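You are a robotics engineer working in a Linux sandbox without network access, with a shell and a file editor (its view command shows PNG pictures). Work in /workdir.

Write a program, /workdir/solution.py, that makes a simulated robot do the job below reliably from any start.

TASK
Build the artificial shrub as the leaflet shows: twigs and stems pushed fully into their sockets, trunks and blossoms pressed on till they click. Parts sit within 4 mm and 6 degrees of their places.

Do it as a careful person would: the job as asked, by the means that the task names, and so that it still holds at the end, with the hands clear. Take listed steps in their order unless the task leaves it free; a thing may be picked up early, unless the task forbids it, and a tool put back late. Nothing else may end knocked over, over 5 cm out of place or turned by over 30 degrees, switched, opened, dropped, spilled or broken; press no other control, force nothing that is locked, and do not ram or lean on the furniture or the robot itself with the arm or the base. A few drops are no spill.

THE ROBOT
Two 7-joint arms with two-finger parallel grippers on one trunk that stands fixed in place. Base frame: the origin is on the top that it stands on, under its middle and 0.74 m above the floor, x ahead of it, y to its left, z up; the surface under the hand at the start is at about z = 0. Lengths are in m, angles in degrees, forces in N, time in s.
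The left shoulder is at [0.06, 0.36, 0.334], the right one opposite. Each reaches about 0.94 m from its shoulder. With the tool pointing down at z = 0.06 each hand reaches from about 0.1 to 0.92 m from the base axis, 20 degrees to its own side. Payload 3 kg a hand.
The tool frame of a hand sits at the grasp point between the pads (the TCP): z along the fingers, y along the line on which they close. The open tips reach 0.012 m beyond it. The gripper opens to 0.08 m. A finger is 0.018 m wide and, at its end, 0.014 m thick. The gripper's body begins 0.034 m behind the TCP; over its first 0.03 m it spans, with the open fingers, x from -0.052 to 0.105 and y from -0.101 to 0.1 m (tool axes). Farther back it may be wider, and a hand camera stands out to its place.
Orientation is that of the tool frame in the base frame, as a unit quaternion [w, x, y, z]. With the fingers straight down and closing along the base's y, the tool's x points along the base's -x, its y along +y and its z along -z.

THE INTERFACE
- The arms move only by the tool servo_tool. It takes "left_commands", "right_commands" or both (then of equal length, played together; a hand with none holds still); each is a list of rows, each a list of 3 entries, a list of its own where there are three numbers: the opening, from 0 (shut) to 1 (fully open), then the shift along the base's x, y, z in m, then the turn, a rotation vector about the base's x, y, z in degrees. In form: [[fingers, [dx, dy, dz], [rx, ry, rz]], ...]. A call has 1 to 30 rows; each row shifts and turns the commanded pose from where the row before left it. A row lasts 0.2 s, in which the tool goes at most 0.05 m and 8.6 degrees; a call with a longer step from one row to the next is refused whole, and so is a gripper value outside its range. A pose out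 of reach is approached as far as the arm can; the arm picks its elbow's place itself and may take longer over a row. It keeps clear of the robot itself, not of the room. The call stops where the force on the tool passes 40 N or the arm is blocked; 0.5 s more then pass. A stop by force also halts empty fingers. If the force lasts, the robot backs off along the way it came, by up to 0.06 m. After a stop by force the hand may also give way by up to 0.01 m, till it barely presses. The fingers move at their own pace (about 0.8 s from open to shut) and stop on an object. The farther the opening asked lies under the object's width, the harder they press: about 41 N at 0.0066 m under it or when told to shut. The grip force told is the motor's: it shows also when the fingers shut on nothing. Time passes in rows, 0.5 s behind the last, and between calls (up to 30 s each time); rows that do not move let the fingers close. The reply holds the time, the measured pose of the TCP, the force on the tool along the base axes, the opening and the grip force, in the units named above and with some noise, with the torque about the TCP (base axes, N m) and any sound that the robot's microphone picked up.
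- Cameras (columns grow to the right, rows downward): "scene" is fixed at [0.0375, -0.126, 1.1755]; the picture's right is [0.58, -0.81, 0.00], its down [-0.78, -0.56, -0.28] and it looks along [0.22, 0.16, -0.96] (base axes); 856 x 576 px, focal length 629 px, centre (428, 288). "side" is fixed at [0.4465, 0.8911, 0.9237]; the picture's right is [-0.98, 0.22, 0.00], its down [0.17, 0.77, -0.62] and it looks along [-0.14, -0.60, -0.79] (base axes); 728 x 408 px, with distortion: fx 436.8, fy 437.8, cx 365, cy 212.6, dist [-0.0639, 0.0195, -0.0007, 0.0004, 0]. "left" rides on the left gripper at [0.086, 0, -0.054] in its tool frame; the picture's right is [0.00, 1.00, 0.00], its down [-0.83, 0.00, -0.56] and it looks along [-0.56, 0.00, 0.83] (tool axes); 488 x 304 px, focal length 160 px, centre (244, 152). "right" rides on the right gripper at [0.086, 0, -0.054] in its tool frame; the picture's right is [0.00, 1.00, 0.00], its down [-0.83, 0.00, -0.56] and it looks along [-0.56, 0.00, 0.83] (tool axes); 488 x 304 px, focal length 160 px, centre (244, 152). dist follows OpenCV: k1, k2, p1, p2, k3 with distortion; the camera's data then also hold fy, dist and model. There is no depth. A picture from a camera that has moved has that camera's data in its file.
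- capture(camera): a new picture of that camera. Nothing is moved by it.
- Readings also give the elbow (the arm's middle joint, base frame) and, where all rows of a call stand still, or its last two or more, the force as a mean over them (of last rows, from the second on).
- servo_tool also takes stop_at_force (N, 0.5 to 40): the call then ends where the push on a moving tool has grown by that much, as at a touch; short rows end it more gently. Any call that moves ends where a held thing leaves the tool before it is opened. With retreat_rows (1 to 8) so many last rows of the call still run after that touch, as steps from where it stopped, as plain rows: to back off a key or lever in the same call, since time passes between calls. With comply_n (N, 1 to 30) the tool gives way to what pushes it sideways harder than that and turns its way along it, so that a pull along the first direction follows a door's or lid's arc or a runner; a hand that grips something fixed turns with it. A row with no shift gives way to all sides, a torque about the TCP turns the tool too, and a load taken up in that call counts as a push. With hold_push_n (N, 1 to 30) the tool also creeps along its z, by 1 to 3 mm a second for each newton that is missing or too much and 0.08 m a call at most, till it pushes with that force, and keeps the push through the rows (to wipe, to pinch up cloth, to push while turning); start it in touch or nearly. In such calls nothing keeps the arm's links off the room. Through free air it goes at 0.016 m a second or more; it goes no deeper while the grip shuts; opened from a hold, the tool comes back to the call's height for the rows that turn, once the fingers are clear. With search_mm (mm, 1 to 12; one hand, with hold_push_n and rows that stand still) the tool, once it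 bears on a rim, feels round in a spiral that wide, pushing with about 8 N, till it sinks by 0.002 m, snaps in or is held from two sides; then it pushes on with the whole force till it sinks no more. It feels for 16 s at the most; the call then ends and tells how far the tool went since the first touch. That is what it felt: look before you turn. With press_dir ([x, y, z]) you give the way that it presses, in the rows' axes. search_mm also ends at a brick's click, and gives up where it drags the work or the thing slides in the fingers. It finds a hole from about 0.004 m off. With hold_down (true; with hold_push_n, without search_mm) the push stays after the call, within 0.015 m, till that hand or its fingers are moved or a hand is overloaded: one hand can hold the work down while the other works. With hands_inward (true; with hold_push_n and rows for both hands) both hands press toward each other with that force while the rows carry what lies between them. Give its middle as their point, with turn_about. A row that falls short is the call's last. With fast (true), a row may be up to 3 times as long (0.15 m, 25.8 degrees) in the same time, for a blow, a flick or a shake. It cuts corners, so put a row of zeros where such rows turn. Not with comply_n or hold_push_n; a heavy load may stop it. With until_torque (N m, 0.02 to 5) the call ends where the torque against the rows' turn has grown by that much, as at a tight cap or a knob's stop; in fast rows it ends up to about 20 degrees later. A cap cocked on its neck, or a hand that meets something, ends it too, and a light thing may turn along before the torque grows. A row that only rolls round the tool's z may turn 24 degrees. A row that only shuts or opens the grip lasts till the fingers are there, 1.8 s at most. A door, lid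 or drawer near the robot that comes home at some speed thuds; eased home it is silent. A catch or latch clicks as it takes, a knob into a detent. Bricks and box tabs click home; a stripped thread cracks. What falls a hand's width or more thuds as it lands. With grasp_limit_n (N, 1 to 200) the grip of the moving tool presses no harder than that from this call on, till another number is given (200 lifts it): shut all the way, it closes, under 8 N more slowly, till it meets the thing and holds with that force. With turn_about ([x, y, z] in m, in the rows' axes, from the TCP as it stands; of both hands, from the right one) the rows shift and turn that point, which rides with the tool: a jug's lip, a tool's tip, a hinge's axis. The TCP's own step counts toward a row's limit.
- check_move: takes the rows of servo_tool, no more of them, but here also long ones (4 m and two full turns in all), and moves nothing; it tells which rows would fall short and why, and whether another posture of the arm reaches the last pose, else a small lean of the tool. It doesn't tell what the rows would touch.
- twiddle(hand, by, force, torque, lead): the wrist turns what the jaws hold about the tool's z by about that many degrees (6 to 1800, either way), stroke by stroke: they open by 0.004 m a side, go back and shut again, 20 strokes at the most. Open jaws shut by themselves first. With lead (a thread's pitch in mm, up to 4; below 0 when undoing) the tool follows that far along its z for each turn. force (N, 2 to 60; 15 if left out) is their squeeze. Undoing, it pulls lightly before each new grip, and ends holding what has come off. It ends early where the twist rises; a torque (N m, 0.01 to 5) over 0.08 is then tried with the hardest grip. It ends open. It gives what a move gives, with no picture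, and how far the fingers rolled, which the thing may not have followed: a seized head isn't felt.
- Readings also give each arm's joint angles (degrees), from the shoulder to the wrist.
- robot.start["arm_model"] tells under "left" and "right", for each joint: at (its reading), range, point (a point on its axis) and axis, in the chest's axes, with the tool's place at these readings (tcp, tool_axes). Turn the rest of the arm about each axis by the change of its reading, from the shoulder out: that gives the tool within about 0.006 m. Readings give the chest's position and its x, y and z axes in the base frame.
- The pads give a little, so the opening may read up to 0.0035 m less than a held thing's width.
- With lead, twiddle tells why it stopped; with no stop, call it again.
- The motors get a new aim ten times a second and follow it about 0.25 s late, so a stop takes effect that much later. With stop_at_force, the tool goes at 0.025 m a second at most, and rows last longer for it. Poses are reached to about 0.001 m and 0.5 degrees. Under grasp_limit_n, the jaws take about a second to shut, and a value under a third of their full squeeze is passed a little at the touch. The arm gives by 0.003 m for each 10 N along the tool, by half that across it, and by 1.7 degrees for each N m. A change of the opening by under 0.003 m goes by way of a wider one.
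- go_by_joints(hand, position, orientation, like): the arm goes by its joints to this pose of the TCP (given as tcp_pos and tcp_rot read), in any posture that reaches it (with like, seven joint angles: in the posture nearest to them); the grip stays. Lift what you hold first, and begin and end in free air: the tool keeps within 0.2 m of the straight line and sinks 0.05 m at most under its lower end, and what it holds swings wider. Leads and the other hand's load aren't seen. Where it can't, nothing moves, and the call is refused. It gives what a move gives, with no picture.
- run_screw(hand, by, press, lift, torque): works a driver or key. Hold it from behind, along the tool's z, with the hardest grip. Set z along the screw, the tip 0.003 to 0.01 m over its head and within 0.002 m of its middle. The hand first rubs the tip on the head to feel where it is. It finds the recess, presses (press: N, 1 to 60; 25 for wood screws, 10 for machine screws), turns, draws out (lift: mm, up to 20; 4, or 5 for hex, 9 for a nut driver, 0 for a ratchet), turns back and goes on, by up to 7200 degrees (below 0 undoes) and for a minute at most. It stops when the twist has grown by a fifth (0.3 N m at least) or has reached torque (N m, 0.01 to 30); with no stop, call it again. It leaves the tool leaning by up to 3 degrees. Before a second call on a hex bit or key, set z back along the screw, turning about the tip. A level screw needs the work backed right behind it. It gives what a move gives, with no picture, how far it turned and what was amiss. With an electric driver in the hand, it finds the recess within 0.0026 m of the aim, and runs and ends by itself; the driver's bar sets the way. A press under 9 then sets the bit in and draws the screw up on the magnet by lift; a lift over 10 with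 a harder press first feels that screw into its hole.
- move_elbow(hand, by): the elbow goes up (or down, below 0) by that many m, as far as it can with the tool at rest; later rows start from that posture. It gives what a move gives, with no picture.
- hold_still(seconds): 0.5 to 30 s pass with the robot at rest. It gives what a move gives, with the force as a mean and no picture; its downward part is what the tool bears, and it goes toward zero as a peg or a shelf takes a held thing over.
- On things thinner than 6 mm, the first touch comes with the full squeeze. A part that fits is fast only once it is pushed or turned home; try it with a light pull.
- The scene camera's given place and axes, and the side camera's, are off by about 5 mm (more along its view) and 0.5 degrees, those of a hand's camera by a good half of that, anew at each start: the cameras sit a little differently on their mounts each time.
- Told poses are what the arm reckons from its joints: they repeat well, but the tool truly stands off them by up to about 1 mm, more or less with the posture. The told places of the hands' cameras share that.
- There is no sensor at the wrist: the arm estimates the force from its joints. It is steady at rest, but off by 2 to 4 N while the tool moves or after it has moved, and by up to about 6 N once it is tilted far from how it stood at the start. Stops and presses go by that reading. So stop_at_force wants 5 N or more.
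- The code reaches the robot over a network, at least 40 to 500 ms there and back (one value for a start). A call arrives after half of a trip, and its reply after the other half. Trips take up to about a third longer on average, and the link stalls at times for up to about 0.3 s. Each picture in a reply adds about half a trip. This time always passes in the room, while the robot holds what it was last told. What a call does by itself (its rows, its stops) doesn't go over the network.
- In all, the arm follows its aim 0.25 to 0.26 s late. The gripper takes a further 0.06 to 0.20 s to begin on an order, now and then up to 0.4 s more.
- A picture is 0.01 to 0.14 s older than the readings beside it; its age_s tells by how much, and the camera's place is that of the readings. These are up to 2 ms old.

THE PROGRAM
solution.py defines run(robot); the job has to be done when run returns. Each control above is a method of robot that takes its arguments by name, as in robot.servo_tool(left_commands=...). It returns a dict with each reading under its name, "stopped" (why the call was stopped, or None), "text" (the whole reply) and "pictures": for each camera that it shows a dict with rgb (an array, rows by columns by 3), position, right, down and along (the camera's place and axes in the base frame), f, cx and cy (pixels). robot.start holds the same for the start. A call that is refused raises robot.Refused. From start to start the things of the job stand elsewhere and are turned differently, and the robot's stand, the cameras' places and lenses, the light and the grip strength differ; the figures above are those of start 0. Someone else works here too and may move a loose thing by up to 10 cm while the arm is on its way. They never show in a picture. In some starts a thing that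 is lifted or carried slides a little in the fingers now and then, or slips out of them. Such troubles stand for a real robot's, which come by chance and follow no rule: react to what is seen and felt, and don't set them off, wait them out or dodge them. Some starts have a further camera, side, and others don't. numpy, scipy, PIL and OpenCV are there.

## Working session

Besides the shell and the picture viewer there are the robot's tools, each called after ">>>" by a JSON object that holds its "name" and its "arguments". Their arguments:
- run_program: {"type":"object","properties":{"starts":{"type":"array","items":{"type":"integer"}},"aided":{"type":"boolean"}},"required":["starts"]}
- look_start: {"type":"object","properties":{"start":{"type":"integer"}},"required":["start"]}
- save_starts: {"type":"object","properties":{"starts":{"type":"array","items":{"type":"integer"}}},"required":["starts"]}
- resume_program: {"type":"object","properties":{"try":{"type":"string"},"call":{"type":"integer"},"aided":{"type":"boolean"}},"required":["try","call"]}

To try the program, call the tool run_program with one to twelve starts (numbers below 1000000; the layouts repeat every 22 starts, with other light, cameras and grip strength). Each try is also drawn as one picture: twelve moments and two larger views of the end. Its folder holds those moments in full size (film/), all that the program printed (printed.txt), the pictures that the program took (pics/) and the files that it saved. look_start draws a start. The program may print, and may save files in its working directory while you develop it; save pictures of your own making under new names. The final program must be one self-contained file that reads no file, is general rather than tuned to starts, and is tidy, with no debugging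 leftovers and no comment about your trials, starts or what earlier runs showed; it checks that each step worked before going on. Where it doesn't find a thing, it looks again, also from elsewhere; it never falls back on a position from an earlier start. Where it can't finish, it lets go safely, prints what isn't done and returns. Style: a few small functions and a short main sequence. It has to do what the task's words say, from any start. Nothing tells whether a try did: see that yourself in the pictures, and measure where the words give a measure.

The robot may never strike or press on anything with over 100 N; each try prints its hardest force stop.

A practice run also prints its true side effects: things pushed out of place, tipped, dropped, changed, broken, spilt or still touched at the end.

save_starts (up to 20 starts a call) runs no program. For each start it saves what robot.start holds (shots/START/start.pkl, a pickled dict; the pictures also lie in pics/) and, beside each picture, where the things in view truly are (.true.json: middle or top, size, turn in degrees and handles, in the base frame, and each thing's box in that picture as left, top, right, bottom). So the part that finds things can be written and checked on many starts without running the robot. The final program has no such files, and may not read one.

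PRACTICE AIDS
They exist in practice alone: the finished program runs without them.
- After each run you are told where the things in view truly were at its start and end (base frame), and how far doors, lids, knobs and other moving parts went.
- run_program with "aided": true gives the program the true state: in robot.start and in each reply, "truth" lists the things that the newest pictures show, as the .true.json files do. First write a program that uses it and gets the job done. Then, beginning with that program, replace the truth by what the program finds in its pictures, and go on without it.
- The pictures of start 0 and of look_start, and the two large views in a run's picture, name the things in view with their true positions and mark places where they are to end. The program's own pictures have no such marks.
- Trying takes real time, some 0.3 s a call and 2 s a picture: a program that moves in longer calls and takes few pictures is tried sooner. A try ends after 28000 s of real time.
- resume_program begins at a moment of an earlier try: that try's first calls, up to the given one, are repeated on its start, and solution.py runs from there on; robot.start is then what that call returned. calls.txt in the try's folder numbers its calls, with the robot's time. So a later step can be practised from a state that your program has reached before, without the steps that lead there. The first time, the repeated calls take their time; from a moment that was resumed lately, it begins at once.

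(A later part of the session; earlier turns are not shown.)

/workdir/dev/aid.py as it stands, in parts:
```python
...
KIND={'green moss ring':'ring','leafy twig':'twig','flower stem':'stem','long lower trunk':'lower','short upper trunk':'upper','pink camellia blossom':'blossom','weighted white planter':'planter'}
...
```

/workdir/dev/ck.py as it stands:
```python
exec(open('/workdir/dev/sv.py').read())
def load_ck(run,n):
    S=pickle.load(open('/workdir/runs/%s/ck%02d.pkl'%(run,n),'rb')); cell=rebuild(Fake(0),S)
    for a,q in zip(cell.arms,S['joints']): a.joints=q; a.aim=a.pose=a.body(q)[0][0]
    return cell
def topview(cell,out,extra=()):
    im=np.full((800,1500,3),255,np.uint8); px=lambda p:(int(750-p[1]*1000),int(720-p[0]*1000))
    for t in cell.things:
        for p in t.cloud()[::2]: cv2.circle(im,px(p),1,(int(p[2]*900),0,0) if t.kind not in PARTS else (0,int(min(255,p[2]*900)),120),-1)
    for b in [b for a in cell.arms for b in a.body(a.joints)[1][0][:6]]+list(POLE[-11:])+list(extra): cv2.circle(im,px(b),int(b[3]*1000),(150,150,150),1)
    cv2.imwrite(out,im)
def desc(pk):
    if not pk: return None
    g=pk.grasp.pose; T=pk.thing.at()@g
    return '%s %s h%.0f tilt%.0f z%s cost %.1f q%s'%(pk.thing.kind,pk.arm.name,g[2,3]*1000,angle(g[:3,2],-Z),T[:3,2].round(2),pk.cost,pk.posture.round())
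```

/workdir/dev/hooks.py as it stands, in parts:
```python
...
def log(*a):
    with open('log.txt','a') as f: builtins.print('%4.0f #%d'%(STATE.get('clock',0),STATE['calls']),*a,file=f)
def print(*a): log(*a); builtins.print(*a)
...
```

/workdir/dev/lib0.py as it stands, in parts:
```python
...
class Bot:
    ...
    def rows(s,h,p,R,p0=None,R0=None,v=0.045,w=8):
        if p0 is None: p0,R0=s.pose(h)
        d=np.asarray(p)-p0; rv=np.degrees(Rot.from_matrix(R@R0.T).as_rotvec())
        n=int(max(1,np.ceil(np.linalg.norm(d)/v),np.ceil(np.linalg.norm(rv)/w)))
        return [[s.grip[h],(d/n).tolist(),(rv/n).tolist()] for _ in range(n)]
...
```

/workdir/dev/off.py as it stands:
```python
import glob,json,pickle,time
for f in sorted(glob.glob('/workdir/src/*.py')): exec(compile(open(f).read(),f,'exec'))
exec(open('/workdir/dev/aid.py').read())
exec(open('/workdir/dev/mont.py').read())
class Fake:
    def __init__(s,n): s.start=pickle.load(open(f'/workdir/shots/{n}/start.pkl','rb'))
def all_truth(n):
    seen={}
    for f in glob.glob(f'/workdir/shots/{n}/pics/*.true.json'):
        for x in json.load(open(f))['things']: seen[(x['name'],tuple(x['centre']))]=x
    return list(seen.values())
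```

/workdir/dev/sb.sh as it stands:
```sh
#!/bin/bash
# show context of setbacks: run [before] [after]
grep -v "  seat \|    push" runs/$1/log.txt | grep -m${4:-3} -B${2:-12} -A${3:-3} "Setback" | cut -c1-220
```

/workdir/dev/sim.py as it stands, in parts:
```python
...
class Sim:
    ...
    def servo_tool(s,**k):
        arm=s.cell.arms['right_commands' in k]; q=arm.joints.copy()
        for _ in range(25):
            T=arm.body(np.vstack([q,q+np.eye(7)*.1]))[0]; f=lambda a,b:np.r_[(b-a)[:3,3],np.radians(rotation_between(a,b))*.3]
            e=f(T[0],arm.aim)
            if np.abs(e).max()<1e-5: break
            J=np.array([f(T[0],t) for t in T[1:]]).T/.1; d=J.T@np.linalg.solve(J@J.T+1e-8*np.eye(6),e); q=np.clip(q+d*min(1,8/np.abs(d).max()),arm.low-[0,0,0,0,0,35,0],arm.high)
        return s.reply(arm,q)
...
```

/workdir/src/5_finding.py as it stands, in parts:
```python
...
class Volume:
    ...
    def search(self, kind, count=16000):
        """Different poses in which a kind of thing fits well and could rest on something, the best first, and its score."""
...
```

```bash
cd /workdir/runs/057_start86 && sed -n '300,336p' log.txt | cut -c1-200; cat ../../dev/sv.py; cat ../../dev/dg.py; sed -n '455,462p' calls.txt | cut -c1-200
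```

```text
 604 #460     settle blossom [0.01 0.   0.   0.   0.   0.   0.   0.   0.   0.   0.   0.   0.   0.   0.   0.01 0.   0.  ]
 604 #460 Setback: the blossom is not in the fingers as it was.
 605 #461       reply servo_tool stopped in row 1 (right hand): the held thing left the tool; the commanded pose is now the measured one
 605 #461 ASIDE blossom [[0.0, 0.0, 1.0], [0.51, 0.12, 0.0]] 12
 621 #471     settle blossom [0.]
 621 #471 Setback: the blossom is not where it was.
 670 #512 SURVEY 2 16 views
 670 #512     settle planter [0.56]
 670 #512     settle blossom [0.77]
 670 #512     settle blossom [0.78]
 670 #512     settle blossom [0.]
 670 #512     settle twig block [0.91]
 670 #512     settle trunk block [0.87]
 670 #512     settle stem block [0.87]
 670 #512     settle stem [0.76]
 670 #512   seat stem 0.76 [-0.3 -0.2  0.3 -2.5  0.9 -3.3]
 670 #512     settle twig [0.67]
 670 #512   seat twig 0.67 [ 0.2 -0.1 -0.3  1.5 -2.2 -4. ]
 670 #512     settle twig [0.66]
 670 #512   seat twig 0.66 [ 0.  -0.1  0.1 -2.1 -0.8  3.9]
 670 #512     settle twig [0.61]
 670 #512   seat twig 0.61 [-0.1  0.  -0.2  1.5 -2.  -4.1]
 670 #512     settle twig [0.57]
 670 #512   seat twig 0.57 [-0.   0.2  0.4  2.4  1.2 -4. ]
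 670 #512     settle stem [0.61]
 670 #512   seat stem 0.61 [ 0.1  0.3 -0.   0.1  0.2 -0. ]
 670 #512     settle ring [0.34 0.35 0.34 0.35 0.34]
 670 #512   seat ring 0.34 [ 0.4 -0.2  0.2  1.8  1.  -0.3]
 670 #512     settle stem [0.68]
 670 #512   seat stem 0.68 [-0.1 -0.2  0.1 -2.  -1.2  4.5]
 670 #512     settle upper [0.69]
 670 #512   seat upper 0.69 [-0.1  0.   0.1 -0.1 -0.   0. ]
 670 #512     settle lower [0.67]
 670 #512   seat lower 0.67 [ 0.1 -0.1  0.1  0.1  0.1  0. ]
 670 #512    confirm blossom [0.35 0.67]
 670 #512     settle blossom [0.67 0.37]
 670 #512 CHECKPOINT 12 call 512
# load a survey dump: cell, views
exec(open('/workdir/dev/off.py').read())
exec(open('/workdir/dev/hooks.py').read())
def log(*a): builtins.print(*a) if VERB else 0
VERB=False
def load_sv(path,keep_things=True):
    S,V=pickle.load(open(path,'rb')); r=Fake(0); cell=rebuild(r,S); del cell.survey; arms={a.name:a for a in cell.arms}; cell.views=[]
    for d in V:
        v=View(dict(f=d['f'],cx=d['c'][0],cy=d['c'][1],rgb=cv2.imdecode(d['png'],1)),arms[d['arm']],cell.arms)
        v.balls,v.truth,v.tools=d['balls'],d['truth'],{arms[n]:(p,play()) for n,p in d['tools'].items()}; cell.views.append(v)
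    for a,q in zip(cell.arms,S['joints']): a.joints=q
    if not keep_things: cell.things=[]
    return cell
def truths(cell):
    seen=[]
    for v in cell.views[::-1]:
        for t in v.truth:
            if t['name'] in KIND2 and not any(s['name']==t['name'] and np.linalg.norm(np.subtract(s['centre'],t['centre']))<.01 for s in seen) and t['centre'][0]<.8: seen.append(t)
    return seen
exec(open('/workdir/dev/ck.py').read())
def terms(arm,q,balls,ob):
    tool,column,upper,fore=arm.body(q); hand=placed(tool,balls)
    return np.array([gap_between(np.hstack([upper,fore,hand]),ob.balls)-.004,gap_between(hand,np.hstack([column,upper]))-BERTH,gap_between(fore[:,2:],column)-BERTH,gap_between(hand[:,balls[:,2]>-.12],fore[:,:6])+.02,ob.gap(hand)-.003,ob.gap(np.hstack([upper[:,3:],fore]))-.015]).T*1000
def diag(cell,t,n=4,lim=-.01):
    out=[]
    for arm in cell.arms:
        ob=cell.obstacles(arm,[t])
        for tier in ANYHOW:
            for fam in grasp_families(t.kind,*tier):
                for g in fam:
                    T=t.at()@g.pose; b=hand_balls(g.width+EXTRA_OPENING)
                    if ob.gap(placed(T,b))<lim: continue
                    q=arm.postures(T)
                    if len(q):
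                        G=terms(arm,q,b,ob); i=G.min(1).argmax(); out.append((G[i].min(),arm.name,tier,round(g.pose[2,3]*1000),T[:3,2].round(2),T[:3,0].round(2),G[i].round(),q[i].round()))
    for a in ('left','right'):
        for o in sorted([o for o in out if o[1]==a],key=lambda o:-o[0])[:n]: print('%.1f'%o[0],*o[1:])
455 599.5 s servo_tool
456 599.6 s capture
457 601.6 s servo_tool
458 602.5 s servo_tool
459 603.7 s servo_tool
460 603.8 s capture
461 604.9 s servo_tool
462 607.5 s go_by_joints
```

```bash
cd /workdir/runs && for s in 65 91 96 83; do echo == $s; bash ../dev/sb.sh 057_start$s 14 3 1 | cut -c1-220; done
```

```text
== 65
== 91
== 96
== 83grep: runs/057_start65/log.txt: No such file or directory
grep: runs/057_start91/log.txt: No such file or directory
grep: runs/057_start96/log.txt: No such file or directory
grep: runs/057_start83/log.txt: No such file or directory
```

```bash
cd /workdir && cat dev/sb.sh; for s in 65 96 83; do echo == $s; bash dev/sb.sh 057_start$s 10 3 1 | cut -c1-220; done
```

```text
#!/bin/bash
# show context of setbacks: run [before] [after]
grep -v "  seat \|    push" runs/$1/log.txt | grep -m${4:-3} -B${2:-12} -A${3:-3} "Setback" | cut -c1-220
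== 65
 295 #203   measured 0.67 [-0.4 -0.4 24.6] tilt 0.2 grip [-0.2  0.  -0.4  0.1 -0.1 -0.1]
 303 #212   ended at -1.4 F 4.7 False
 306 #215     settle twig [0.79]
 306 #215   seated 0.79 [-0.1  0.  -0.9  2.4  1.7  3.8]
 306 #215 CHECKPOINT 5 call 215
 306 #215 PICK twig [0.482 0.275 0.01 ] right tilt 15 h 133 cost -0.1 [-0.8  0.   0.6]
 326 #223     settle twig [0.67]
 328 #226     settle twig [0.59]
 330 #227   width 0.0232 F [-0.4  0.9  0.4]
 332 #229       reply servo_tool stopped in row 1 (right hand): the held thing left the tool; the commanded pose is now the measured one
 332 #229 Setback: the right arm was stopped.
 396 #276 SURVEY 2 16 views
 396 #276     settle planter [0.62]
 396 #276     settle stem [0.76]
== 96
 656 #520 CHECKPOINT 13 call 520
 656 #520 PICK blossom [ 0.135 -0.251  0.   ] left tilt 30 h 19 cost 0.7 None
 672 #524     settle blossom [0.51 0.51 0.55 0.54 0.53]
 674 #526     miss [-0.9  0.1 -1.2] [ 0.1  0.2 -0.3]
 675 #528     settle blossom [0.5  0.51 0.51 0.5  0.49]
 677 #529   width 0.0443 F [ 0.2 -0.7  1.9]
 678 #530       reply servo_tool left hand out of reach, approached as far as the arm can: row 2 (row 2: the arm would meet the robot's body; short by 0.006 m and 0.0 degrees) | head pan, tilt: [11.1, 58.8]
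 678 #530     miss [ 0.  -0.2  6.5] [ 0.  0. -0.]
 679 #531       reply servo_tool left hand out of reach, approached as far as the arm can: row 1 (row 1: the arm would meet the robot's body; short by 0.007 m and 0.0 degrees) | head pan, tilt: [11.1, 58.8]
 679 #531     miss [ 0.  -0.2  6.5] [0. 0. 0.]
 679 #531 Setback: the left arm fell short.
 680 #532 ASIDE blossom [[-0.0, -0.0, 1.0], [0.48, 0.299, 0.0]] 12
 694 #540       reply servo_tool head pan, tilt: [11.1, 58.8] | stopped in row 12 (left hand): the force on the tool changed by as much as was asked; the commanded pose now lies on the row's line, as far along as the too
 698 #544     settle blossom [0.55 0.53 0.56 0.54 0.53]
== 83
 690 #418   measured 0.65 [ 0.1 -0.1 20.7] tilt 0.9 grip [-0.1  0.2 -0.2  0.1  1.9 -0.2]
 692 #420   measured 0.65 [ 0.6  0.2 12.9] tilt 0.5 grip [-0.2  0.2 -0.2 -0.1  2.3 -0. ]
 701 #427       reply servo_tool heard: snap
 701 #427   ended at 0.2 F 0.9 True
 704 #430     settle blossom [0.49 0.51 0.49 0.49 0.5 ]
 704 #430   seated 0.49 [ 0.1  0.4  0.4 -0.2 -0.   0.6]
 704 #430 CHECKPOINT 12 call 430
 704 #430 PICK blossom [ 0.275 -0.013  0.   ] right tilt 15 h 19 cost 0.7 [ 0.  -0.8  0.6]
 719 #436   route 111
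 730 #442     settle blossom [0.]
 730 #442 Setback: the blossom is not where it was.
 802 #489 SURVEY 2 16 views
 802 #489     settle planter [0.52 0.52 0.52 0.52 0.52]
 802 #489     settle blossom [0.]
```

```bash
cd /workdir/runs/057_start91 && grep -n 'PICK\|ASIDE\|Setback\|slot\|calibrated' log.txt | head -8 | cut -c1-160; awk '/PICK lower/{f=1} f' log.txt | grep 'measured\|ended\|in hand\|Setback\|slot\|PICK\|snap' | head -60 | cut -c1-150
```

```text
2:  62 #45 calibrated 0.59 [ 86.3   2.4 -52.8] [ 89.6   1.  -56.6]
29: 122 #63 calibrated 0.73 [ 85.4   1.  -52.8] [ 87.5   1.  -56.4]
30: 122 #63 slot 90.01621671020145
33: 122 #63 PICK ring [ 0.275 -0.427  0.   ] right tilt -15 h 18 cost 2.1 [ 0. -0.  1.]
57: 173 #97 PICK lower [0.072 0.219 0.   ] right tilt 15 h 97 cost 0.2 None
63: 189 #108 ASIDE lower [[0.0, 0.0, 1.0], [0.57, 0.04, 0.0]] 12
66: 203 #116 PICK lower [ 0.57  0.04 -0.  ] right tilt 0 h 95 cost -0.6 [0. 0. 1.]
155: 295 #202 Setback: the lower does not go home.
 173 #97 PICK lower [0.072 0.219 0.   ] right tilt 15 h 97 cost 0.2 None
 189 #108   in hand [ 0.1  0.1 -0.3  0.3 -0.2 -0.1]
 203 #116 PICK lower [ 0.57  0.04 -0.  ] right tilt 0 h 95 cost -0.6 [0. 0. 1.]
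 216 #128   in hand [ 0.2 -0.1  0.5  0.3 -0.1  0.1]
 223 #132   in hand [ 0.3 -0.1  0.5  0.2 -0.1  0. ]
 223 #132   measured 0.56 [-0.   0.1 51.4] tilt 0.4 grip [ 0.3 -0.1  0.4  0.3  0.   0.1]
 225 #134   measured 0.56 [ 0.7 -0.2 33.9] tilt 0.3 grip [ 0.3 -0.1  0.4  0.3 -0.1  0.1]
 227 #136   measured 0.55 [-0.2 -0.2 26.3] tilt 0.3 grip [ 0.3 -0.1  0.4  0.3 -0.1  0. ]
 231 #139   ended at 20.5 F 4.7 False
 232 #141   in hand [ 0.7 -0.1 -0.1  0.2 -0.2 -0. ]
 232 #141   measured 0.53 [ 0.2 -0.1 26.9] tilt 0.2 grip [ 0.2 -0.   0.2  0.3  0.   0.1]
 236 #144   ended at 20.5 F 4.7 False
 237 #146   in hand [ 0.7 -0.1 -0.1  0.2 -0.2 -0.1]
 237 #146   measured 0.51 [ 0.2  0.8 27. ] tilt 0.3 grip [ 0.2 -0.   0.2  0.2 -0.   0.1]
 241 #149   ended at 21.8 F 8.6 False
 242 #151   in hand [ 0.7 -0.   0.   0.3 -0.2 -0.1]
 242 #151   measured 0.53 [-0.1 -1.2 27.1] tilt 0.0 grip [ 0.2 -0.   0.2  0.3  0.2  0.1]
 246 #154   ended at 20.5 F 4.7 False
 247 #156   in hand [ 0.8 -0.  -0.   0.2 -0.2 -0.1]
 247 #156   measured 0.53 [-0.6  0.1 26.8] tilt 0.2 grip [ 0.2 -0.   0.2  0.2  0.1  0.1]
 251 #159   ended at 20.7 F 5.3 False
 252 #161   in hand [ 0.7 -0.   0.   0.2 -0.2 -0.1]
 252 #161   measured 0.52 [ 0.5 -0.1 27.3] tilt 0.2 grip [ 0.3 -0.   0.2  0.2  0.1  0. ]
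 256 #164   ended at 20.6 F 5.0 False
 257 #166   in hand [ 0.8 -0.  -0.2  0.2 -0.  -0.1]
 257 #166   measured 0.51 [ 0.2  0.6 26.7] tilt 0.2 grip [ 0.2 -0.   0.2  0.2  0.2  0.1]
 261 #169   ended at 20.7 F 5.1 False
 262 #171   in hand [ 0.8 -0.  -0.2  0.2 -0.1 -0.1]
 262 #171   measured 0.50 [ 0.5 -0.3 26.9] tilt 0.0 grip [ 0.2 -0.   0.1  0.2  0.2  0.1]
 266 #174   ended at 22.0 F 9.0 False
 267 #176   in hand [ 0.9 -0.  -0.3  0.2 -0.1 -0.1]
 267 #176   measured 0.51 [ 0.2  2.3 26.8] tilt 0.2 grip [ 0.3 -0.   0.3  0.2  0.1  0. ]
 271 #179   ended at 21.7 F 8.3 False
 272 #181   in hand [ 0.7 -0.  -0.   0.2 -0.1 -0.1]
 272 #181   measured 0.55 [ 0.2 -2.7 26.9] tilt 0.1 grip [ 0.2 -0.   0.2  0.2  0.3  0. ]
 276 #184   ended at 20.8 F 5.3 False
 278 #186   in hand [ 0.9 -0.  -0.3  0.1 -0.2 -0.2]
 278 #186   measured 0.51 [-0.2  1.  26.6] tilt 0.2 grip [ 0.2 -0.   0.2  0.1  0.1 -0. ]
 282 #189   ended at 21.8 F 9.2 False
 283 #191   in hand [ 0.7 -0.  -0.   0.1 -0.2 -0.1]
 283 #191   measured 0.54 [ 2.  -1.6 27.3] tilt 0.2 grip [ 0.3 -0.   0.2  0.1  0.1 -0. ]
 287 #194   ended at 21.2 F 6.5 False
 288 #196   in hand [ 0.7 -0.1 -0.   0.  -0.2 -0.1]
 288 #196   measured 0.52 [ 1.3  1.2 27.1] tilt 0.2 grip [ 0.3 -0.   0.2  0.1 -0.   0. ]
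 291 #199   ended at 20.9 F 5.9 False
 293 #201   in hand [ 1.  -0.  -0.4  0.1 -0.2 -0.2]
 295 #202 Setback: the lower does not go home.
 402 #270 slot 89.68197867602217
 402 #270 PICK lower [0.571 0.04  0.   ] left tilt 0 h 95 cost -0.5 [0. 0. 1.]
 421 #281   in hand [ 0.3  0.2 -0.4  0.4 -0.1  0. ]
 426 #284   in hand [ 0.3  0.3 -0.4  0.5  0.   0. ]
 426 #284   measured 0.54 [-0.7  1.4 52.2] tilt 0.6 grip [-0.   0.1 -0.2  0.2  0.2  0. ]
 428 #286   measured 0.56 [ 0.1 -0.2 33.7] tilt 0.1 grip [ 0.   0.2 -0.3  0.3  0.2  0.1]
 430 #288   measured 0.57 [ 0.6 -0.1 25.7] tilt 0.2 grip [ 0.   0.2 -0.3  0.4  0.2  0. ]
 438 #295       reply servo_tool heard: snap
 438 #295   ended at 0.5 F 2.2 True
 441 #298 PICK upper [ 0.44  -0.012  0.   ] left tilt 0 h 70 cost -0.3 None
 455 #309   in hand [ 0.1  0.3 -0.3  0.2  0.5 -0.5]
 467 #317 PICK stem [ 0.267 -0.256  0.   ] left tilt 0 h 81 cost -0.0 None
 487 #330   in hand [-0.2  0.3 -0.1  0.4  0.  -0.1]
```

```bash
cd /workdir/runs/057_start91 && sed -n '57,90p' log.txt | cut -c1-150; grep -A5 '#270 PICK' log.txt | cut -c1-150; ls v0[23]* | head -40; cat ../../dev/show.py
```

```text
 173 #97 PICK lower [0.072 0.219 0.   ] right tilt 15 h 97 cost 0.2 None
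 182 #101     settle lower [0.72]
 185 #104     settle lower [0.68]
 187 #105   width 0.0266 F [-0.7  1.2 -0.9]
 189 #108     settle lower [0.66]
 189 #108   in hand [ 0.1  0.1 -0.3  0.3 -0.2 -0.1]
 189 #108 ASIDE lower [[0.0, 0.0, 1.0], [0.57, 0.04, 0.0]] 12
 203 #116     settle lower [0.83]
 203 #116 CHECKPOINT 3 call 116
 203 #116 PICK lower [ 0.57  0.04 -0.  ] right tilt 0 h 95 cost -0.6 [0. 0. 1.]
 209 #121     settle lower [0.8]
 212 #124     settle lower [0.76]
 214 #125   width 0.0207 F [-0.6  1.6  0.3]
 216 #128     settle lower [0.71]
 216 #128   in hand [ 0.2 -0.1  0.5  0.3 -0.1  0.1]
 223 #132     settle lower [0.61]
 223 #132   in hand [ 0.3 -0.1  0.5  0.2 -0.1  0. ]
 223 #132     settle planter [0.47 0.47 0.47 0.48 0.48]
 223 #132   measured 0.56 [-0.   0.1 51.4] tilt 0.4 grip [ 0.3 -0.1  0.4  0.3  0.   0.1]
 225 #134   measured 0.56 [ 0.7 -0.2 33.9] tilt 0.3 grip [ 0.3 -0.1  0.4  0.3 -0.1  0.1]
 227 #136   measured 0.55 [-0.2 -0.2 26.3] tilt 0.3 grip [ 0.3 -0.1  0.4  0.3 -0.1  0. ]
 230 #138     push to 21.1 F -0.8 lag 0.2
 231 #139     push to 20.5 F 2.4 lag 1.6
 231 #139   ended at 20.5 F 4.7 False
 232 #141     settle lower [0.56]
 232 #141   in hand [ 0.7 -0.1 -0.1  0.2 -0.2 -0. ]
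 232 #141   measured 0.53 [ 0.2 -0.1 26.9] tilt 0.2 grip [ 0.2 -0.   0.2  0.3  0.   0.1]
 235 #143     push to 21.0 F 0.1 lag 0.1
 236 #144     push to 20.5 F 4.0 lag 1.6
 236 #144   ended at 20.5 F 4.7 False
 237 #146     settle lower [0.53 0.52 0.54 0.52 0.49]
 237 #146   in hand [ 0.7 -0.1 -0.1  0.2 -0.2 -0.1]
 237 #146   measured 0.51 [ 0.2  0.8 27. ] tilt 0.3 grip [ 0.2 -0.   0.2  0.2 -0.   0.1]
 240 #148     push to 21.9 F 2.5 lag 1.0
 402 #270 PICK lower [0.571 0.04  0.   ] left tilt 0 h 95 cost -0.5 [0. 0. 1.]
 414 #274     settle lower [0.78]
 417 #277     settle lower [0.79]
 418 #278   width 0.0207 F [-0.9 -0.6  0.7]
 421 #281     settle lower [0.7]
 421 #281   in hand [ 0.3  0.2 -0.4  0.4 -0.1  0. ]
v023_ring.jpg
v024_ring.jpg
v025_ring.jpg
v026_ring.jpg
v027_ring.jpg
v028_ring.jpg
v029_ring.jpg
v030_lower.jpg
v031_lower.jpg
v032_lower.jpg
v033_lower.jpg
v034_lower.jpg
v035_lower.jpg
v036_lower.jpg
v037_lower.jpg
v038_lower.jpg
v039_lower.jpg
# python3 dev/show.py RUN out cols scale name1 name2 ...  (names: pics/NNN prefix numbers or v-files)
import sys,glob,cv2,numpy as np
exec(open('/workdir/dev/mont.py').read())
run,out,cols,s=sys.argv[1],sys.argv[2],int(sys.argv[3]),float(sys.argv[4]); ims=[]
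for n in sys.argv[5:]:
    for f in sorted(glob.glob(f'/workdir/runs/{run}/{n}*.jpg') if n[0]=='v' else glob.glob(f'/workdir/runs/{run}/pics/{n}*.png')):
        im=cv2.imread(f)
        if n[0]!='v': im=(255*(im/255.)**.6).astype(np.uint8)
        im=cv2.resize(im,None,fx=s,fy=s,interpolation=cv2.INTER_CUBIC); cv2.putText(im,f.split('/')[-1][:-4],(2,12),0,.45,(255,255,255),1); ims.append(im)
mont(ims,cols,out)
```

```bash
cd /workdir && python3 dev/show.py 057_start91 tmp/a.png 2 1 v036 v038 v039 v040 && grep -n 'v0\|#28[0-9]' runs/057_start91/log.txt | head -3; ls runs/057_start91/v0[5-9]*lower* | tail -8
```

```text
184: 421 #281     settle lower [0.7]
185: 421 #281   in hand [ 0.3  0.2 -0.4  0.4 -0.1  0. ]
186: 426 #284     settle lower [0.61]
runs/057_start91/v053_lower.jpg
runs/057_start91/v076_lower.jpg
runs/057_start91/v077_lower.jpg
runs/057_start91/v078_lower.jpg
runs/057_start91/v079_lower.jpg
runs/057_start91/v080_lower.jpg
runs/057_start91/v081_lower.jpg
runs/057_start91/v082_lower.jpg
```

View /workdir/tmp/a.png

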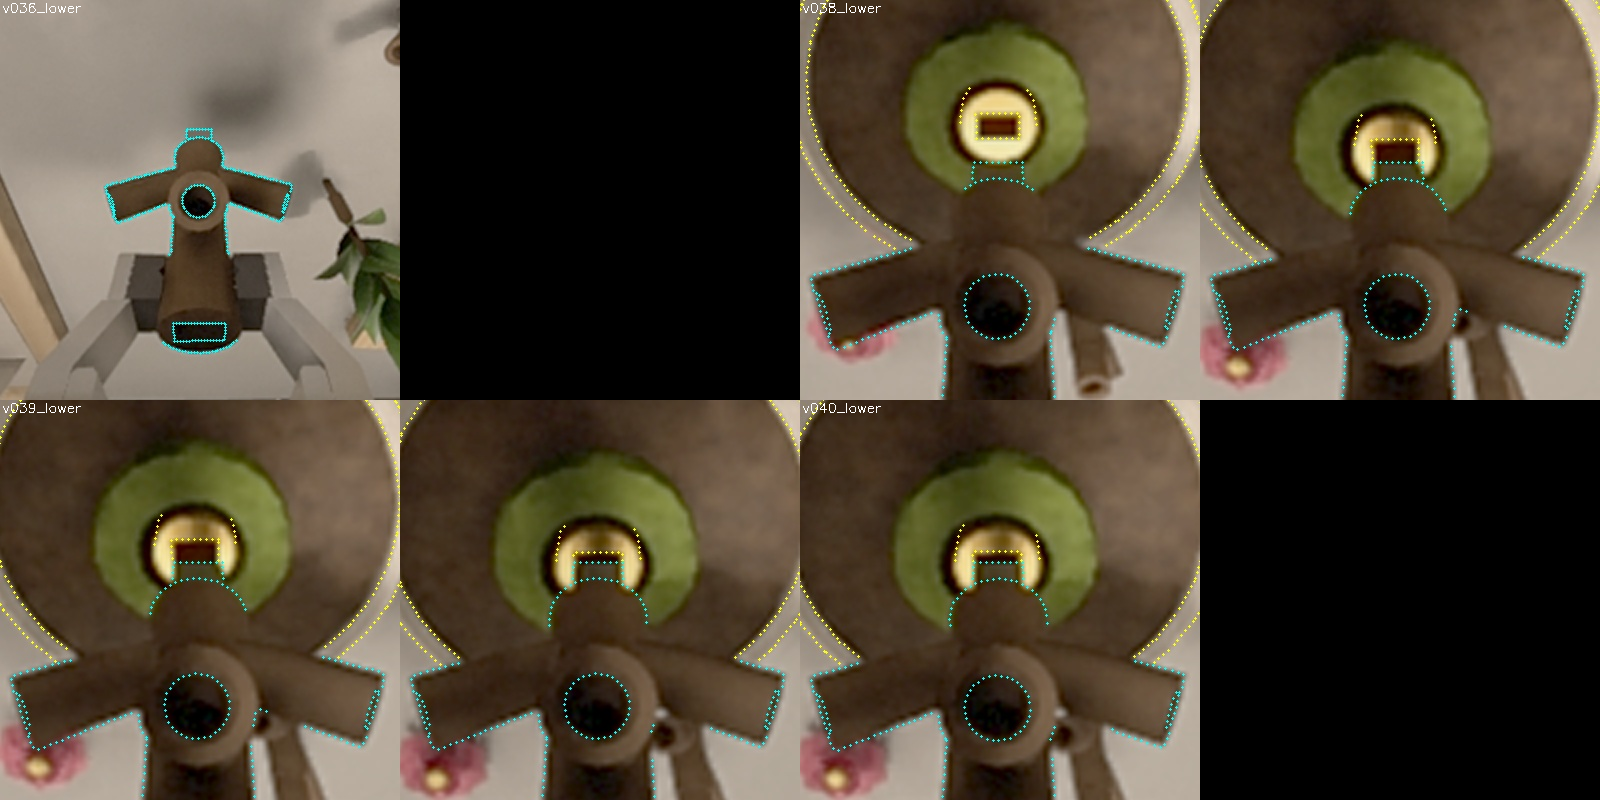

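```bash
cd /workdir && cat > dev/st3.py <<'E'
# push profiles of one kind: python3 dev/st3.py KIND RUNS...
import sys,re,glob
kind=sys.argv[1]
for pat in sys.argv[2:]:
  for d in sorted(glob.glob('/workdir/runs/%s*'%pat)):
    cur=None; rows=[]; arm=''; m=''
    for l in open(d+'/log.txt'):
        if 'PICK' in l: cur=l.split('PICK ')[1].split()[0]; arm=re.search(r'(left|right) tilt \S+',l).group(0); rows=[]
        if cur!=kind: continue
        if 'measured' in l and 'grip' in l: m=re.search(r'measured (\S+ \[.*?\] tilt \S+)',l).group(1)
        if 'push to' in l: a=re.search(r'push to (\S+) F (\S+) lag (\S+)',l).groups(); rows.append('%s:%.0f/%.0f'%(a[0],float(a[1]),3*float(a[2])))
        if 'ended at' in l: print(d.split('/')[-1][:3]+'_'+d.split('start')[1],arm,' '.join(rows),l.split()[-1][0]); rows=[]
E
python3 dev/st3.py lower 039 044 057 | cut -c1-170
```

```text
039_60 right tilt 0 20.9:-1/-0 18.5:0/-2 17.0:-0/-0 2.8:-1/-1 1.8:-1/1 1.1:1/3 -0.0:3/4 T
039_61 right tilt 0 20.9:-0/-1 18.6:0/-2 17.4:1/1 2.8:-0/-1 1.8:1/1 1.3:3/4 0.2:4/5 T
039_62 right tilt -15 20.9:0/-0 18.9:0/-0 16.9:1/-0 3.1:1/0 2.1:-0/2 1.4:3/4 0.3:5/5 T
039_64 left tilt 0 20.8:-0/-0 20.2:3/4 17.2:0/1 2.7:-0/-1 1.6:-0/1 0.9:2/3 -0.2:3/4 T
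039_66 left tilt -60 21.4:-0/1 18.8:-1/-1 17.2:-1/1 2.5:0/-2 2.1:3/2 1.2:4/4 T
039_69 right tilt 45 21.2:1/1 20.3:5/4 F
039_69 right tilt 45 21.4:4/1 21.4:9/7 F
039_69 right tilt 45 21.0:1/-0 19.2:1/0 17.7:1/2 3.2:0/0 2.3:1/2 0.8:2/2 -0.7:2/2 T
039_73 right tilt 0 21.3:-3/1 18.8:-3/-1 17.2:-2/0 3.5:-2/1 1.6:-3/0 1.3:-1/4 0.2:0/5 T
039_74 left tilt -45 21.1:1/0 19.0:1/-0 17.0:0/-0 3.2:0/0 1.9:0/1 0.4:4/1 T
039_78 right tilt 0 20.9:1/-1 19.1:0/0 17.0:0/-0 3.5:0/1 1.8:0/1 1.3:3/4 0.2:2/5 T
039_79 left tilt -30 21.5:1/2 19.1:-1/0 16.9:0/-0 3.5:0/2 2.1:0/2 0.9:3/3 T
039_80 right tilt 30 20.9:1/-1 20.3:5/4 F
039_80 right tilt 30 21.3:2/1 21.3:7/7 F
039_80 right tilt 30 20.9:1/-0 19.0:1/0 16.9:2/-0 2.6:1/-1 1.5:1/0 0.3:3/1 -0.8:5/2 T
039_81 left tilt 0 21.3:-0/1 19.1:-0/0 16.7:-0/-1 2.8:-0/-1 1.8:0/1 1.1:2/3 -0.0:3/4 T
044_100 right tilt 0 20.9:-1/-0 19.1:-0/0 16.8:0/-1 3.3:-0/1 1.4:-0/-0 1.0:2/3 -0.1:5/4 T
044_102 right tilt 30 21.3:1/1 19.3:-0/1 17.5:-1/2 3.5:0/2 1.6:0/0 0.8:1/2 -0.4:4/3 T
044_63 right tilt -15 21.9:4/3 21.7:9/8 F
044_63 right tilt -15 21.5:2/2 18.1:1/-3 17.0:2/-0 2.4:3/-2 1.9:4/1 1.1:5/3 T
044_65 right tilt -15 21.2:1/1 19.0:0/0 16.4:1/-2 3.0:1/0 1.7:0/1 0.4:2/2 T
044_67 right tilt 15 21.0:1/-0 18.4:0/-2 16.9:1/-0 3.0:1/0 1.3:3/-1 0.2:3/1 T
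044_68 right tilt -15 20.9:0/-1 19.0:0/-0 17.1:-0/0 3.7:-1/2 1.5:-0/-0 0.9:2/2 0.1:3/4 T
044_70 right tilt 15 21.0:-1/0 19.0:0/0 17.0:2/0 3.4:-0/1 2.2:-1/2 1.3:2/4 -0.1:3/4 T
044_71 right tilt 15 21.0:-0/0 18.9:-0/-0 17.2:0/1 2.9:0/-0 1.6:1/1 0.5:2/2 -0.6:4/3 T
044_72 right tilt -15 21.0:-0/-0 19.1:1/0 17.2:-0/1 3.4:-0/1 1.9:-0/1 0.7:3/2 T
044_75 right tilt 15 20.8:-2/-1 18.9:-0/-0 16.9:-1/-0 2.9:-0/-0 1.7:-0/1 -0.0:1/-0 T
044_76 right tilt 0 21.4:-2/1 18.9:0/-0 17.1:-1/0 3.3:0/1 1.9:0/1 1.2:1/4 -0.1:3/4 T
044_77 left tilt -30 21.0:-0/-0 18.9:-1/-0 17.6:0/2 3.6:0/2 2.0:1/2 1.1:5/3 T
057_103 left tilt 0 21.2:1/1 18.8:1/-1 16.9:1/-0 3.3:1/1 1.5:1/-0 1.0:3/3 0.1:5/5 T
057_65 right tilt -15 21.1:1/0 18.8:-0/-1 16.5:-0/-2 3.4:-0/1 1.7:0/1 1.5:4/4 0.5:7/6 T
057_82 right tilt 0 20.9:1/-0 19.2:0/1 16.3:-0/-2 2.5:-1/-2 1.6:-1/0 0.8:0/2 -0.4:3/3 T
057_83 right tilt 0 20.9:1/-0 18.8:1/-1 17.1:2/0 3.4:2/1 1.7:1/1 0.7:3/2 -0.3:5/4 T
057_84 right tilt -15 21.0:0/-0 18.8:1/-1 17.0:0/-0 2.8:1/-1 1.9:2/1 1.7:4/5 0.6:8/6 T
057_86 left tilt 0 20.4:-1/-2 18.9:-2/-0 16.6:-1/-1 2.8:1/-1 1.5:-0/0 1.1:2/3 0.2:3/5 T
057_87 right tilt -15 20.8:2/-1 18.6:1/-2 17.2:-0/0 3.2:0/0 2.3:1/2 1.1:4/3 T
057_88 right tilt 0 21.5:2/2 21.3:6/7 F
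057_88 right tilt 0 21.1:0/0 18.8:-0/-1 17.1:-0/0 3.1:0/0 2.1:-1/2 1.3:2/4 0.1:3/5 T
057_91 right tilt 0 21.1:-1/1 20.5:2/5 F
057_91 right tilt 0 21.0:0/0 20.5:4/5 F
057_91 right tilt 0 21.9:2/3 21.8:9/9 F
057_91 right tilt 0 21.1:-1/1 20.5:3/5 F
057_91 right tilt 0 21.1:-1/1 20.7:5/5 F
057_91 right tilt 0 21.1:-2/1 20.6:3/5 F
057_91 right tilt 0 21.4:1/1 20.7:5/5 F
057_91 right tilt 0 22.0:4/3 22.0:9/9 F
057_91 right tilt 0 21.8:3/3 21.7:6/8 F
057_91 right tilt 0 21.3:2/1 20.8:4/5 F
057_91 right tilt 0 21.9:4/3 21.8:9/9 F
057_91 right tilt 0 21.6:2/2 21.2:6/7 F
057_91 right tilt 0 21.2:1/1 20.9:5/6 F
057_91 left tilt 0 21.8:0/2 19.7:1/2 17.2:0/1 3.4:1/1 1.6:4/0 0.5:2/2 T
057_94 right tilt -15 21.2:-0/1 19.0:-1/-0 17.1:-1/0 3.2:1/1 1.8:1/1 0.4:2/1 T
057_95 right tilt 0 20.8:0/-1 19.2:0/1 16.9:0/-0 3.1:-1/0 1.7:-1/1 0.7:0/2 -0.3:1/4 T
057_96 left tilt -45 21.5:1/1 19.5:1/1 17.5:1/1 3.7:2/2 1.7:1/0 1.1:3/3 0.1:10/4 T
```

```bash
cd /workdir && for k in upper blossom; do echo == $k; python3 dev/st3.py $k 039 044 057 | grep -v '057_86' | awk '{ if ($NF=="F") print; else n++ } END {print n, "ok"}' | cut -c1-170; done; for k in twig stem; do echo == $k; python3 dev/st3.py $k 039 044 057 | awk '{ split($(NF-1),a,":"); if (a[1]>3 || a[1]<-3) print; else n++ } END {print n, "ok"}' | cut -c1-170; done; python3 dev/st3.py blossom 039 044 057 | grep 'T$' | awk '{split($(NF-1),a,":"); split(a[2],b,"/"); print a[1], (b[1]>b[2]?b[1]:b[2])}' | sort -n | awk '{printf "%s:%s ", $1,$2}'
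```

```text
== upper
33 ok
== blossom
039_62 left tilt 30 8.4:-0/2 5.7:-1/-1 4.1:-1/0 3.3:0/1 1.9:-1/2 0.9:0/3 0.3:4/6 0.0:8/10 F
039_62 left tilt 30 8.2:-2/0 5.6:-1/-2 4.1:-1/0 2.9:1/-1 1.3:1/-1 0.6:0/2 0.3:3/6 0.1:5/10 F
039_69 right tilt -15 9.9:4/6 F
044_71 right tilt -15 8.1:0/0 7.2:2/4 6.8:7/8 F
044_71 right tilt -15 8.1:1/0 7.7:4/5 F
044_75 left tilt -15 8.2:2/0 7.4:3/4 7.0:5/9 F
044_75 left tilt -15 8.4:-0/1 7.6:4/5 F
057_83 left tilt 30 8.2:1/1 6.3:1/1 4.2:1/1 3.1:0/0 1.9:2/1 0.4:3/1 0.2:6/5 0.3:9/10 F
057_83 left tilt 30 8.2:1/1 5.7:1/-1 3.6:1/-1 3.0:1/-0 2.0:2/2 0.5:2/2 0.2:6/5 -0.0:8/9 F
057_84 left tilt 15 10.0:4/6 F
057_84 left tilt 30 8.5:-1/1 6.8:-2/2 4.6:1/2 3.2:2/1 2.0:1/2 0.9:3/3 0.6:5/7 0.2:7/10 F
057_84 left tilt 30 9.9:4/6 F
057_84 left tilt 30 7.9:-1/-0 6.2:-2/1 4.6:1/2 3.0:1/0 1.7:2/1 0.6:3/2 0.3:4/6 0.1:7/10 F
057_84 left tilt 30 8.2:-0/1 6.8:0/2 4.2:0/0 3.6:-0/2 2.6:2/3 0.6:2/2 0.5:4/6 0.2:7/10 F
057_84 left tilt 30 8.0:-1/0 5.9:0/-0 3.6:-2/-1 3.8:-1/2 1.9:0/2 0.5:1/2 0.4:2/6 0.1:5/10 F
057_84 left tilt 30 8.4:1/1 6.6:-0/2 4.6:1/2 3.0:1/-0 2.6:2/3 0.5:2/2 0.2:3/6 -0.1:7/9 F
99 ok
== twig
057_82 right tilt -15 18.7:-2/-1 17.3:-3/0 15.1:-2/-0 3.3:-2/1 1.7:-2/1 0.2:-1/1 -1.3:-1/1 -2.0:1/3 -4.3:-1/0 F
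143 ok
== stem
039_62 left tilt 30 19.4:1/0 17.2:1/-0 15.0:-0/-1 8.6:21/16 F
039_62 left tilt 30 19.3:1/0 17.4:2/1 15.1:0/-0 9.2:22/19 F
039_62 left tilt 30 19.1:-0/-1 17.5:0/1 15.6:-0/1 4.0:1/3 3.6:7/6 F
044_100 left tilt -15 19.5:0/1 18.2:2/3 16.6:5/4 F
044_100 left tilt -15 19.2:0/0 19.1:4/6 F
057_87 right tilt 15 20.6:2/4 19.2:4/6 F
101 ok
-1.4:2 -1.1:2 -1.1:2 -1.0:2 -1.0:2 -0.9:2 -0.9:2 -0.9:2 -0.9:2 -0.9:3 -0.9:5 -0.8:10 -0.8:2 -0.8:2 -0.8:3 -0.8:3 -0.8:3 -0.8:4 -0.7:1 -0.7:2 -0.7:2 -0.7:3 -0.7:3 -0.7:3 -0.7:3 -0.7:4 -0.7:4 -0.7:7 -0.6:2 -0.6:3 -0.6:3 -0.6:4 -0.5:3 -0.5:3 -0.5:3 -0.5:3 -0.5:3 -0.5:3 -0.5:5 -0.4:1 -0.4:3 -0.4:3 -0.4:3 -0.4:4 -0.4:4 -0.4:4 -0.2:-0 -0.2:2 -0.2:4 -0.2:4 -0.2:5 -0.1:0 -0.1:1 -0.1:2 -0.1:4 -0.0:4 0.1:1 0.1:1 0.1:6 0.2:1 0.2:1 0.2:1 0.2:1 0.2:1 0.2:1 0.2:2 0.3:1 0.3:1 0.3:1 0.3:1 0.3:1 0.3:2 0.3:2 0.3:2 0.3:3 0.4:1 0.4:1 0.4:2 0.4:2 0.4:2 0.4:3 0.4:4 0.5:2 0.5:2 0.5:2 0.6:2 0.6:2 0.6:3 0.7:2 0.8:2 0.9:3 1.1:-0 1.1:3 1.1:5 1.1:5 1.1:6 1.2:4 1.3:6 2.0:2 4.8:3 
```

```bash
cd /workdir/runs && awk '/PICK blossom.*left tilt 30/{f=1} f' 057_start84/log.txt | grep -v 'push to\|settle' | head -60 | cut -c1-150; echo; awk '/PICK blossom.*left tilt 30/{f=1} f' 057_start83/log.txt | grep -v 'push to\|settle' | head -24 | cut -c1-150
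```

```text
 723 #507 PICK blossom [ 0.088 -0.223 -0.   ] left tilt 30 h 19 cost 1.3 [-0.  -0.8  0.6]
 739 #516   width 0.0444 F [ 0.3 -0.9  0.6]
 741 #519   in hand [ 3.  -0.3 -3.8 -1.  -6.4  1.4]
 746 #522   in hand [ 0.7  0.1 -0.5  0.3  0.4  0.7]
 746 #522   measured 0.47 [-0.8  1.3 38.8] tilt 0.5 grip [ 0.   0.  -0.   0.   0.1  0.1]
 749 #524   measured 0.50 [-1.1 -0.4 20.9] tilt 0.5 grip [ 0.   0.1 -0.1  0.2  0.1  0.1]
 750 #526   measured 0.51 [-1.  -0.1 13.4] tilt 0.2 grip [ 0.   0.1 -0.1  0.2  0.1  0.1]
 759 #535   ended at 0.2 F 10.3 False
 761 #537   in hand [ 0.5  0.1 -0.4  0.5  0.2  0.4]
 761 #537   measured 0.30 [ 4.1  4.9 14.4] tilt 4.3 grip [ 0.   0.1 -0.   0.1 -0.1  0.1]
 764 #539   ended at 9.9 F 5.8 False
 765 #541   in hand [ 0.6 -0.  -0.4  0.4  0.   0.3]
 765 #541   measured 0.55 [-6.  -6.7 13.3] tilt 4.4 grip [ 0.1 -0.   0.  -0.   0.2  0. ]
 774 #550   ended at 0.1 F 10.0 False
 775 #552   in hand [ 0.7  0.  -0.3  0.2  0.9  0.4]
 775 #552   measured 0.51 [ 0.6  1.2 14.2] tilt 0.4 grip [ 0.   0.1 -0.   0.1  0.3  0.1]
 784 #561   ended at 0.2 F 10.3 False
 786 #563   in hand [ 0.7  0.1 -0.4  0.6  0.5  0.7]
 786 #563   measured 0.52 [-0.7 -1.9 14.4] tilt 0.4 grip [ 0.   0.1 -0.   0.1  0.2  0. ]
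 795 #572   ended at 0.1 F 10.0 False
 796 #574   in hand [ 0.5  0.2 -0.3  0.4  0.2  0.2]
 796 #574   measured 0.56 [-0.6 -0.5 14.3] tilt 0.7 grip [-0.   0.1 -0.   0.1  0.2  0.1]
 805 #583   ended at -0.1 F 9.4 False
 807 #585   in hand [ 0.3  0.2 -0.1  0.1  0.8  0.1]
 807 #585   measured 0.55 [-2.  -0.5 14. ] tilt 0.3 grip [0.  0.1 0.  0.  0.5 0.1]
 814 #592       reply servo_tool heard: snap
 814 #592   ended at 0.6 F 3.0 True
 816 #595   seated 0.51 [-0.3  0.   0.4  1.  -0.9 -1.8]
 868 #635 SURVEY 2 16 views
 868 #635   seat twig 0.59 [ 0.2 -0.1 -0.2 -1.2 -2.5 -4.1]
 868 #635   seat blossom 0.00 [-0.  0. -0. -0.  0. -0.]
 868 #635   seat ring 0.30 [-0.1 -0.1  0.2  0.6 -0.9 -1.2]
 868 #635   seat stem 0.57 [-0.1 -0.2 -0.1 -2.6 -0.3 -4.9]
 868 #635   seat blossom 0.66 [-0.   0.1  0.3  0.2  0.4  0.6]
 868 #635   seat blossom 0.55 [-0.2 -0.1 -0.1  0.1 -1.8  6.4]
 868 #635   seat stem 0.56 [-0.6  0.8 -0.2  1.2  0.6 -4. ]
 868 #635   seat stem 0.66 [-0.1 -0.1  0.2 -1.4  2.3 10.3]
 868 #635   seat twig 0.67 [ 0.2 -0.2  0.4 -2.5 -0.8  3.6]
 868 #635   seat twig 0.59 [-0.1 -0.  -0.  -2.6  0.5 -4.1]
 868 #635   seat twig 0.63 [ 0.3  0.1  0.3  1.5 -2.  -4. ]
 868 #635   seat lower 0.64 [ 0. -0. -0. -0. -0.  0.]
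 868 #635   seat upper 0.65 [-0.2 -0.4  0.1 -0.4  0.1  0.1]
 888 #637 The shrub is built.

 870 #524 PICK blossom [ 0.065 -0.226 -0.   ] left tilt 30 h 19 cost 0.7 [ 0. -0.  1.]
 896 #536   width 0.0443 F [1.3 0.1 0.5]
 899 #539   in hand [ 0.5  0.1 -0.9 -1.1 -3.9  1.6]
 907 #543   in hand [-0.3  0.3  0.2  0.1 -0.5  0.4]
 907 #543   measured 0.59 [-1.7  1.2 39.8] tilt 1.2 grip [-0.   0.1 -0.  -0.1 -0.4  0.4]
 910 #545   measured 0.62 [-0.  -0.  20.9] tilt 0.3 grip [-0.   0.2  0.  -0.  -0.5  0.2]
 912 #547   measured 0.63 [ 0.3 -0.2 13.1] tilt 0.3 grip [-0.   0.2  0.   0.  -0.5  0.2]
 922 #556   ended at 0.3 F 9.8 False
 924 #558   in hand [-0.4  0.3  0.4  0.4 -0.5  0.7]
 924 #558   measured 0.62 [-0.5  0.8 13.6] tilt 0.4 grip [ 0.   0.2  0.1 -0.1 -0.5  0.3]
 935 #567   ended at -0.0 F 8.9 False
 937 #569   in hand [-1.   0.2  1.   0.5 -0.3 -0.1]
 937 #569   measured 0.61 [-0.2  2.  13.2] tilt 0.4 grip [ 0.   0.   0.1  0.  -0.2  0. ]
 945 #576       reply servo_tool heard: snap
 945 #576   ended at 0.3 F 2.0 True
 948 #579   seated 0.63 [-0.3 -0.2  0.7  1.5  1.1 -0.1]
1009 #619 SURVEY 3 16 views
1009 #619   seat twig 0.63 [-0.4  0.2  0.   1.9  1.2 10.9]
1009 #619   seat stem 0.53 [ 0.5  0.4  0.4  0.6 -0.8  0.5]
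1009 #619   seat twig 0.63 [-0.4  0.   0.2  1.1  2.2 -3.6]
1009 #619   seat twig 0.63 [ 0.3 -0.7  0.6 -2.5 -0.1 -4.2]
1009 #619   seat twig 0.55 [ -0.4  -0.1   0.5   0.    2.3 -10.8]
1009 #619   seat stem 0.64 [-0.6  0.3  0.5  0.   3.   4.1]
1009 #619   seat blossom 0.50 [ 0.5 -0.4  1.2  0.3  2.   0.2]
```

```bash
cd /workdir && cat > dev/x3.py <<'E'
import numpy as np
HAND,AX,RELIEF,RADII=@ARGS@
def run(robot):
    ax=np.array(AX,float); ax/=np.linalg.norm(ax); u=np.cross(ax,(1,0,0.)); u/=np.linalg.norm(u); v=np.cross(ax,u); out=[]
    def go(d,tag):
        r=robot.servo_tool(**{HAND+'_commands':[[0,np.round(d,4).tolist(),[0,0,0]]]}); f=np.array(r[HAND+'_contact_force']); p=np.array(r[HAND+'_tcp_pos'])-robot.start[HAND+'_tcp_pos']
        out.append('%s F%.0f h%.1f%s'%(tag,f@ax,1000*p@ax,' SNAP' if 'snap' in r['text'] else '')); return 'snap' in r['text']
    def main():
        if go(0*ax,'wait') or go(RELIEF/1000*ax,'relief'): return
        at=0*ax
        for rad in RADII:
            for a in np.radians(np.arange(0,360,60)):
                to=rad/1000*(np.cos(a)*u+np.sin(a)*v)
                if go(to-at,'r%.1f'%rad): return
                at=to
    main(); print(' | '.join(out))
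E
sed 's/@ARGS@/"left",(0,-.743,.669),2,(1,2)/' dev/x3.py > solution.py
```

```text
(no output)
```

>>> {"name": "resume_program", "arguments": {"try": "057_start84", "call": 535}}

```text
start 84: the program ran to its end; ended at 771 s after 13 calls; force stops 0; side effects: fc bloom1 is still touched; picture: runs/058_start84/film.png
truly, at the start (base frame, m): green moss ring middle [0.213, -0.274, 0.008], turned 94.0 degrees; leafy twig middle [0.258, 0.522, 0.076], turned 138.0 degrees; leafy twig middle [0.43, 0.38, 0.086], turned -47.0 degrees; leafy twig middle [0.428, 0.288, 0.086], turned -47.0 degrees; leafy twig middle [0.457, 0.051, 0.076], turned 94.0 degrees; flower stem middle [0.156, 0.039, 0.045], turned -37.0 degrees; flower stem middle [0.237, -0.12, 0.045], turned 44.0 degrees; flower stem middle [0.378, -0.374, 0.045], turned -59.0 degrees; long lower trunk middle [0.115, 0.2, 0.053], turned 46.0 degrees; short upper trunk middle [0.258, 0.223, 0.04], turned 56.0 degrees; pink camellia blossom middle [0.439, -0.125, 0.015], turned 108.0 degrees; pink camellia blossom middle [0.088, -0.222, 0.015], turned -83.0 degrees; pink camellia blossom middle [0.241, -0.36, 0.015], turned 162.0 degrees; leaflet middle [0.619, -0.263, 0.133], turned -92.0 degrees; twig block middle [0.429, 0.334, 0.013], turned -92.0 degrees; weighted white planter middle [0.32, 0.05, 0.04], turned -90.0 degrees
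truly, at the end (base frame, m): green moss ring middle [0.321, 0.049, 0.074], turned 37.0 degrees; leafy twig middle [0.397, 0.05, 0.179], turned -97.0 degrees; leafy twig middle [0.32, -0.036, 0.136], turned 5.0 degrees; leafy twig middle [0.243, 0.05, 0.179], turned 131.0 degrees; leafy twig middle [0.321, 0.136, 0.136], turned 114.0 degrees; flower stem middle [0.32, 0.05, 0.253], turned 11.0 degrees; flower stem middle [0.32, 0.001, 0.214], turned 35.0 degrees; flower stem middle [0.321, 0.099, 0.214], turned 156.0 degrees; long lower trunk middle [0.32, 0.05, 0.111], turned 90.0 degrees; short upper trunk middle [0.32, 0.05, 0.188], turned -91.0 degrees; pink camellia blossom middle [0.321, 0.138, 0.246], turned -35.0 degrees; pink camellia blossom middle [0.32, -0.038, 0.245], turned -23.0 degrees; pink camellia blossom middle [0.32, 0.05, 0.303], turned -162.0 degrees; weighted white planter middle [0.32, 0.05, 0.04], turned -90.0 degrees; stem block middle [0.36, -0.19, 0.013], turned -90.0 degrees; leaflet middle [0.619, -0.263, 0.133], turned -92.0 degrees
wait F5 h0.0 | relief F1 h0.2 | r1.0 F3 h0.4 | r1.0 F3 h0.1 | r1.0 F3 h0.4 | r1.0 F4 h0.1 | r1.0 F5 h0.0 | r1.0 F3 h0.3 | r2.0 F2 h0.5 | r2.0 F1 h0.4 | r2.0 F4 h-0.0 | r2.0 F2 h0.0 | r2.0 F1 h-0.1 SNAP
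```

```bash
cd /workdir && sed 's/@ARGS@/"left",(0,0,1),2,(2,3)/' dev/x3.py > solution.py
```

```text
(no output)
```

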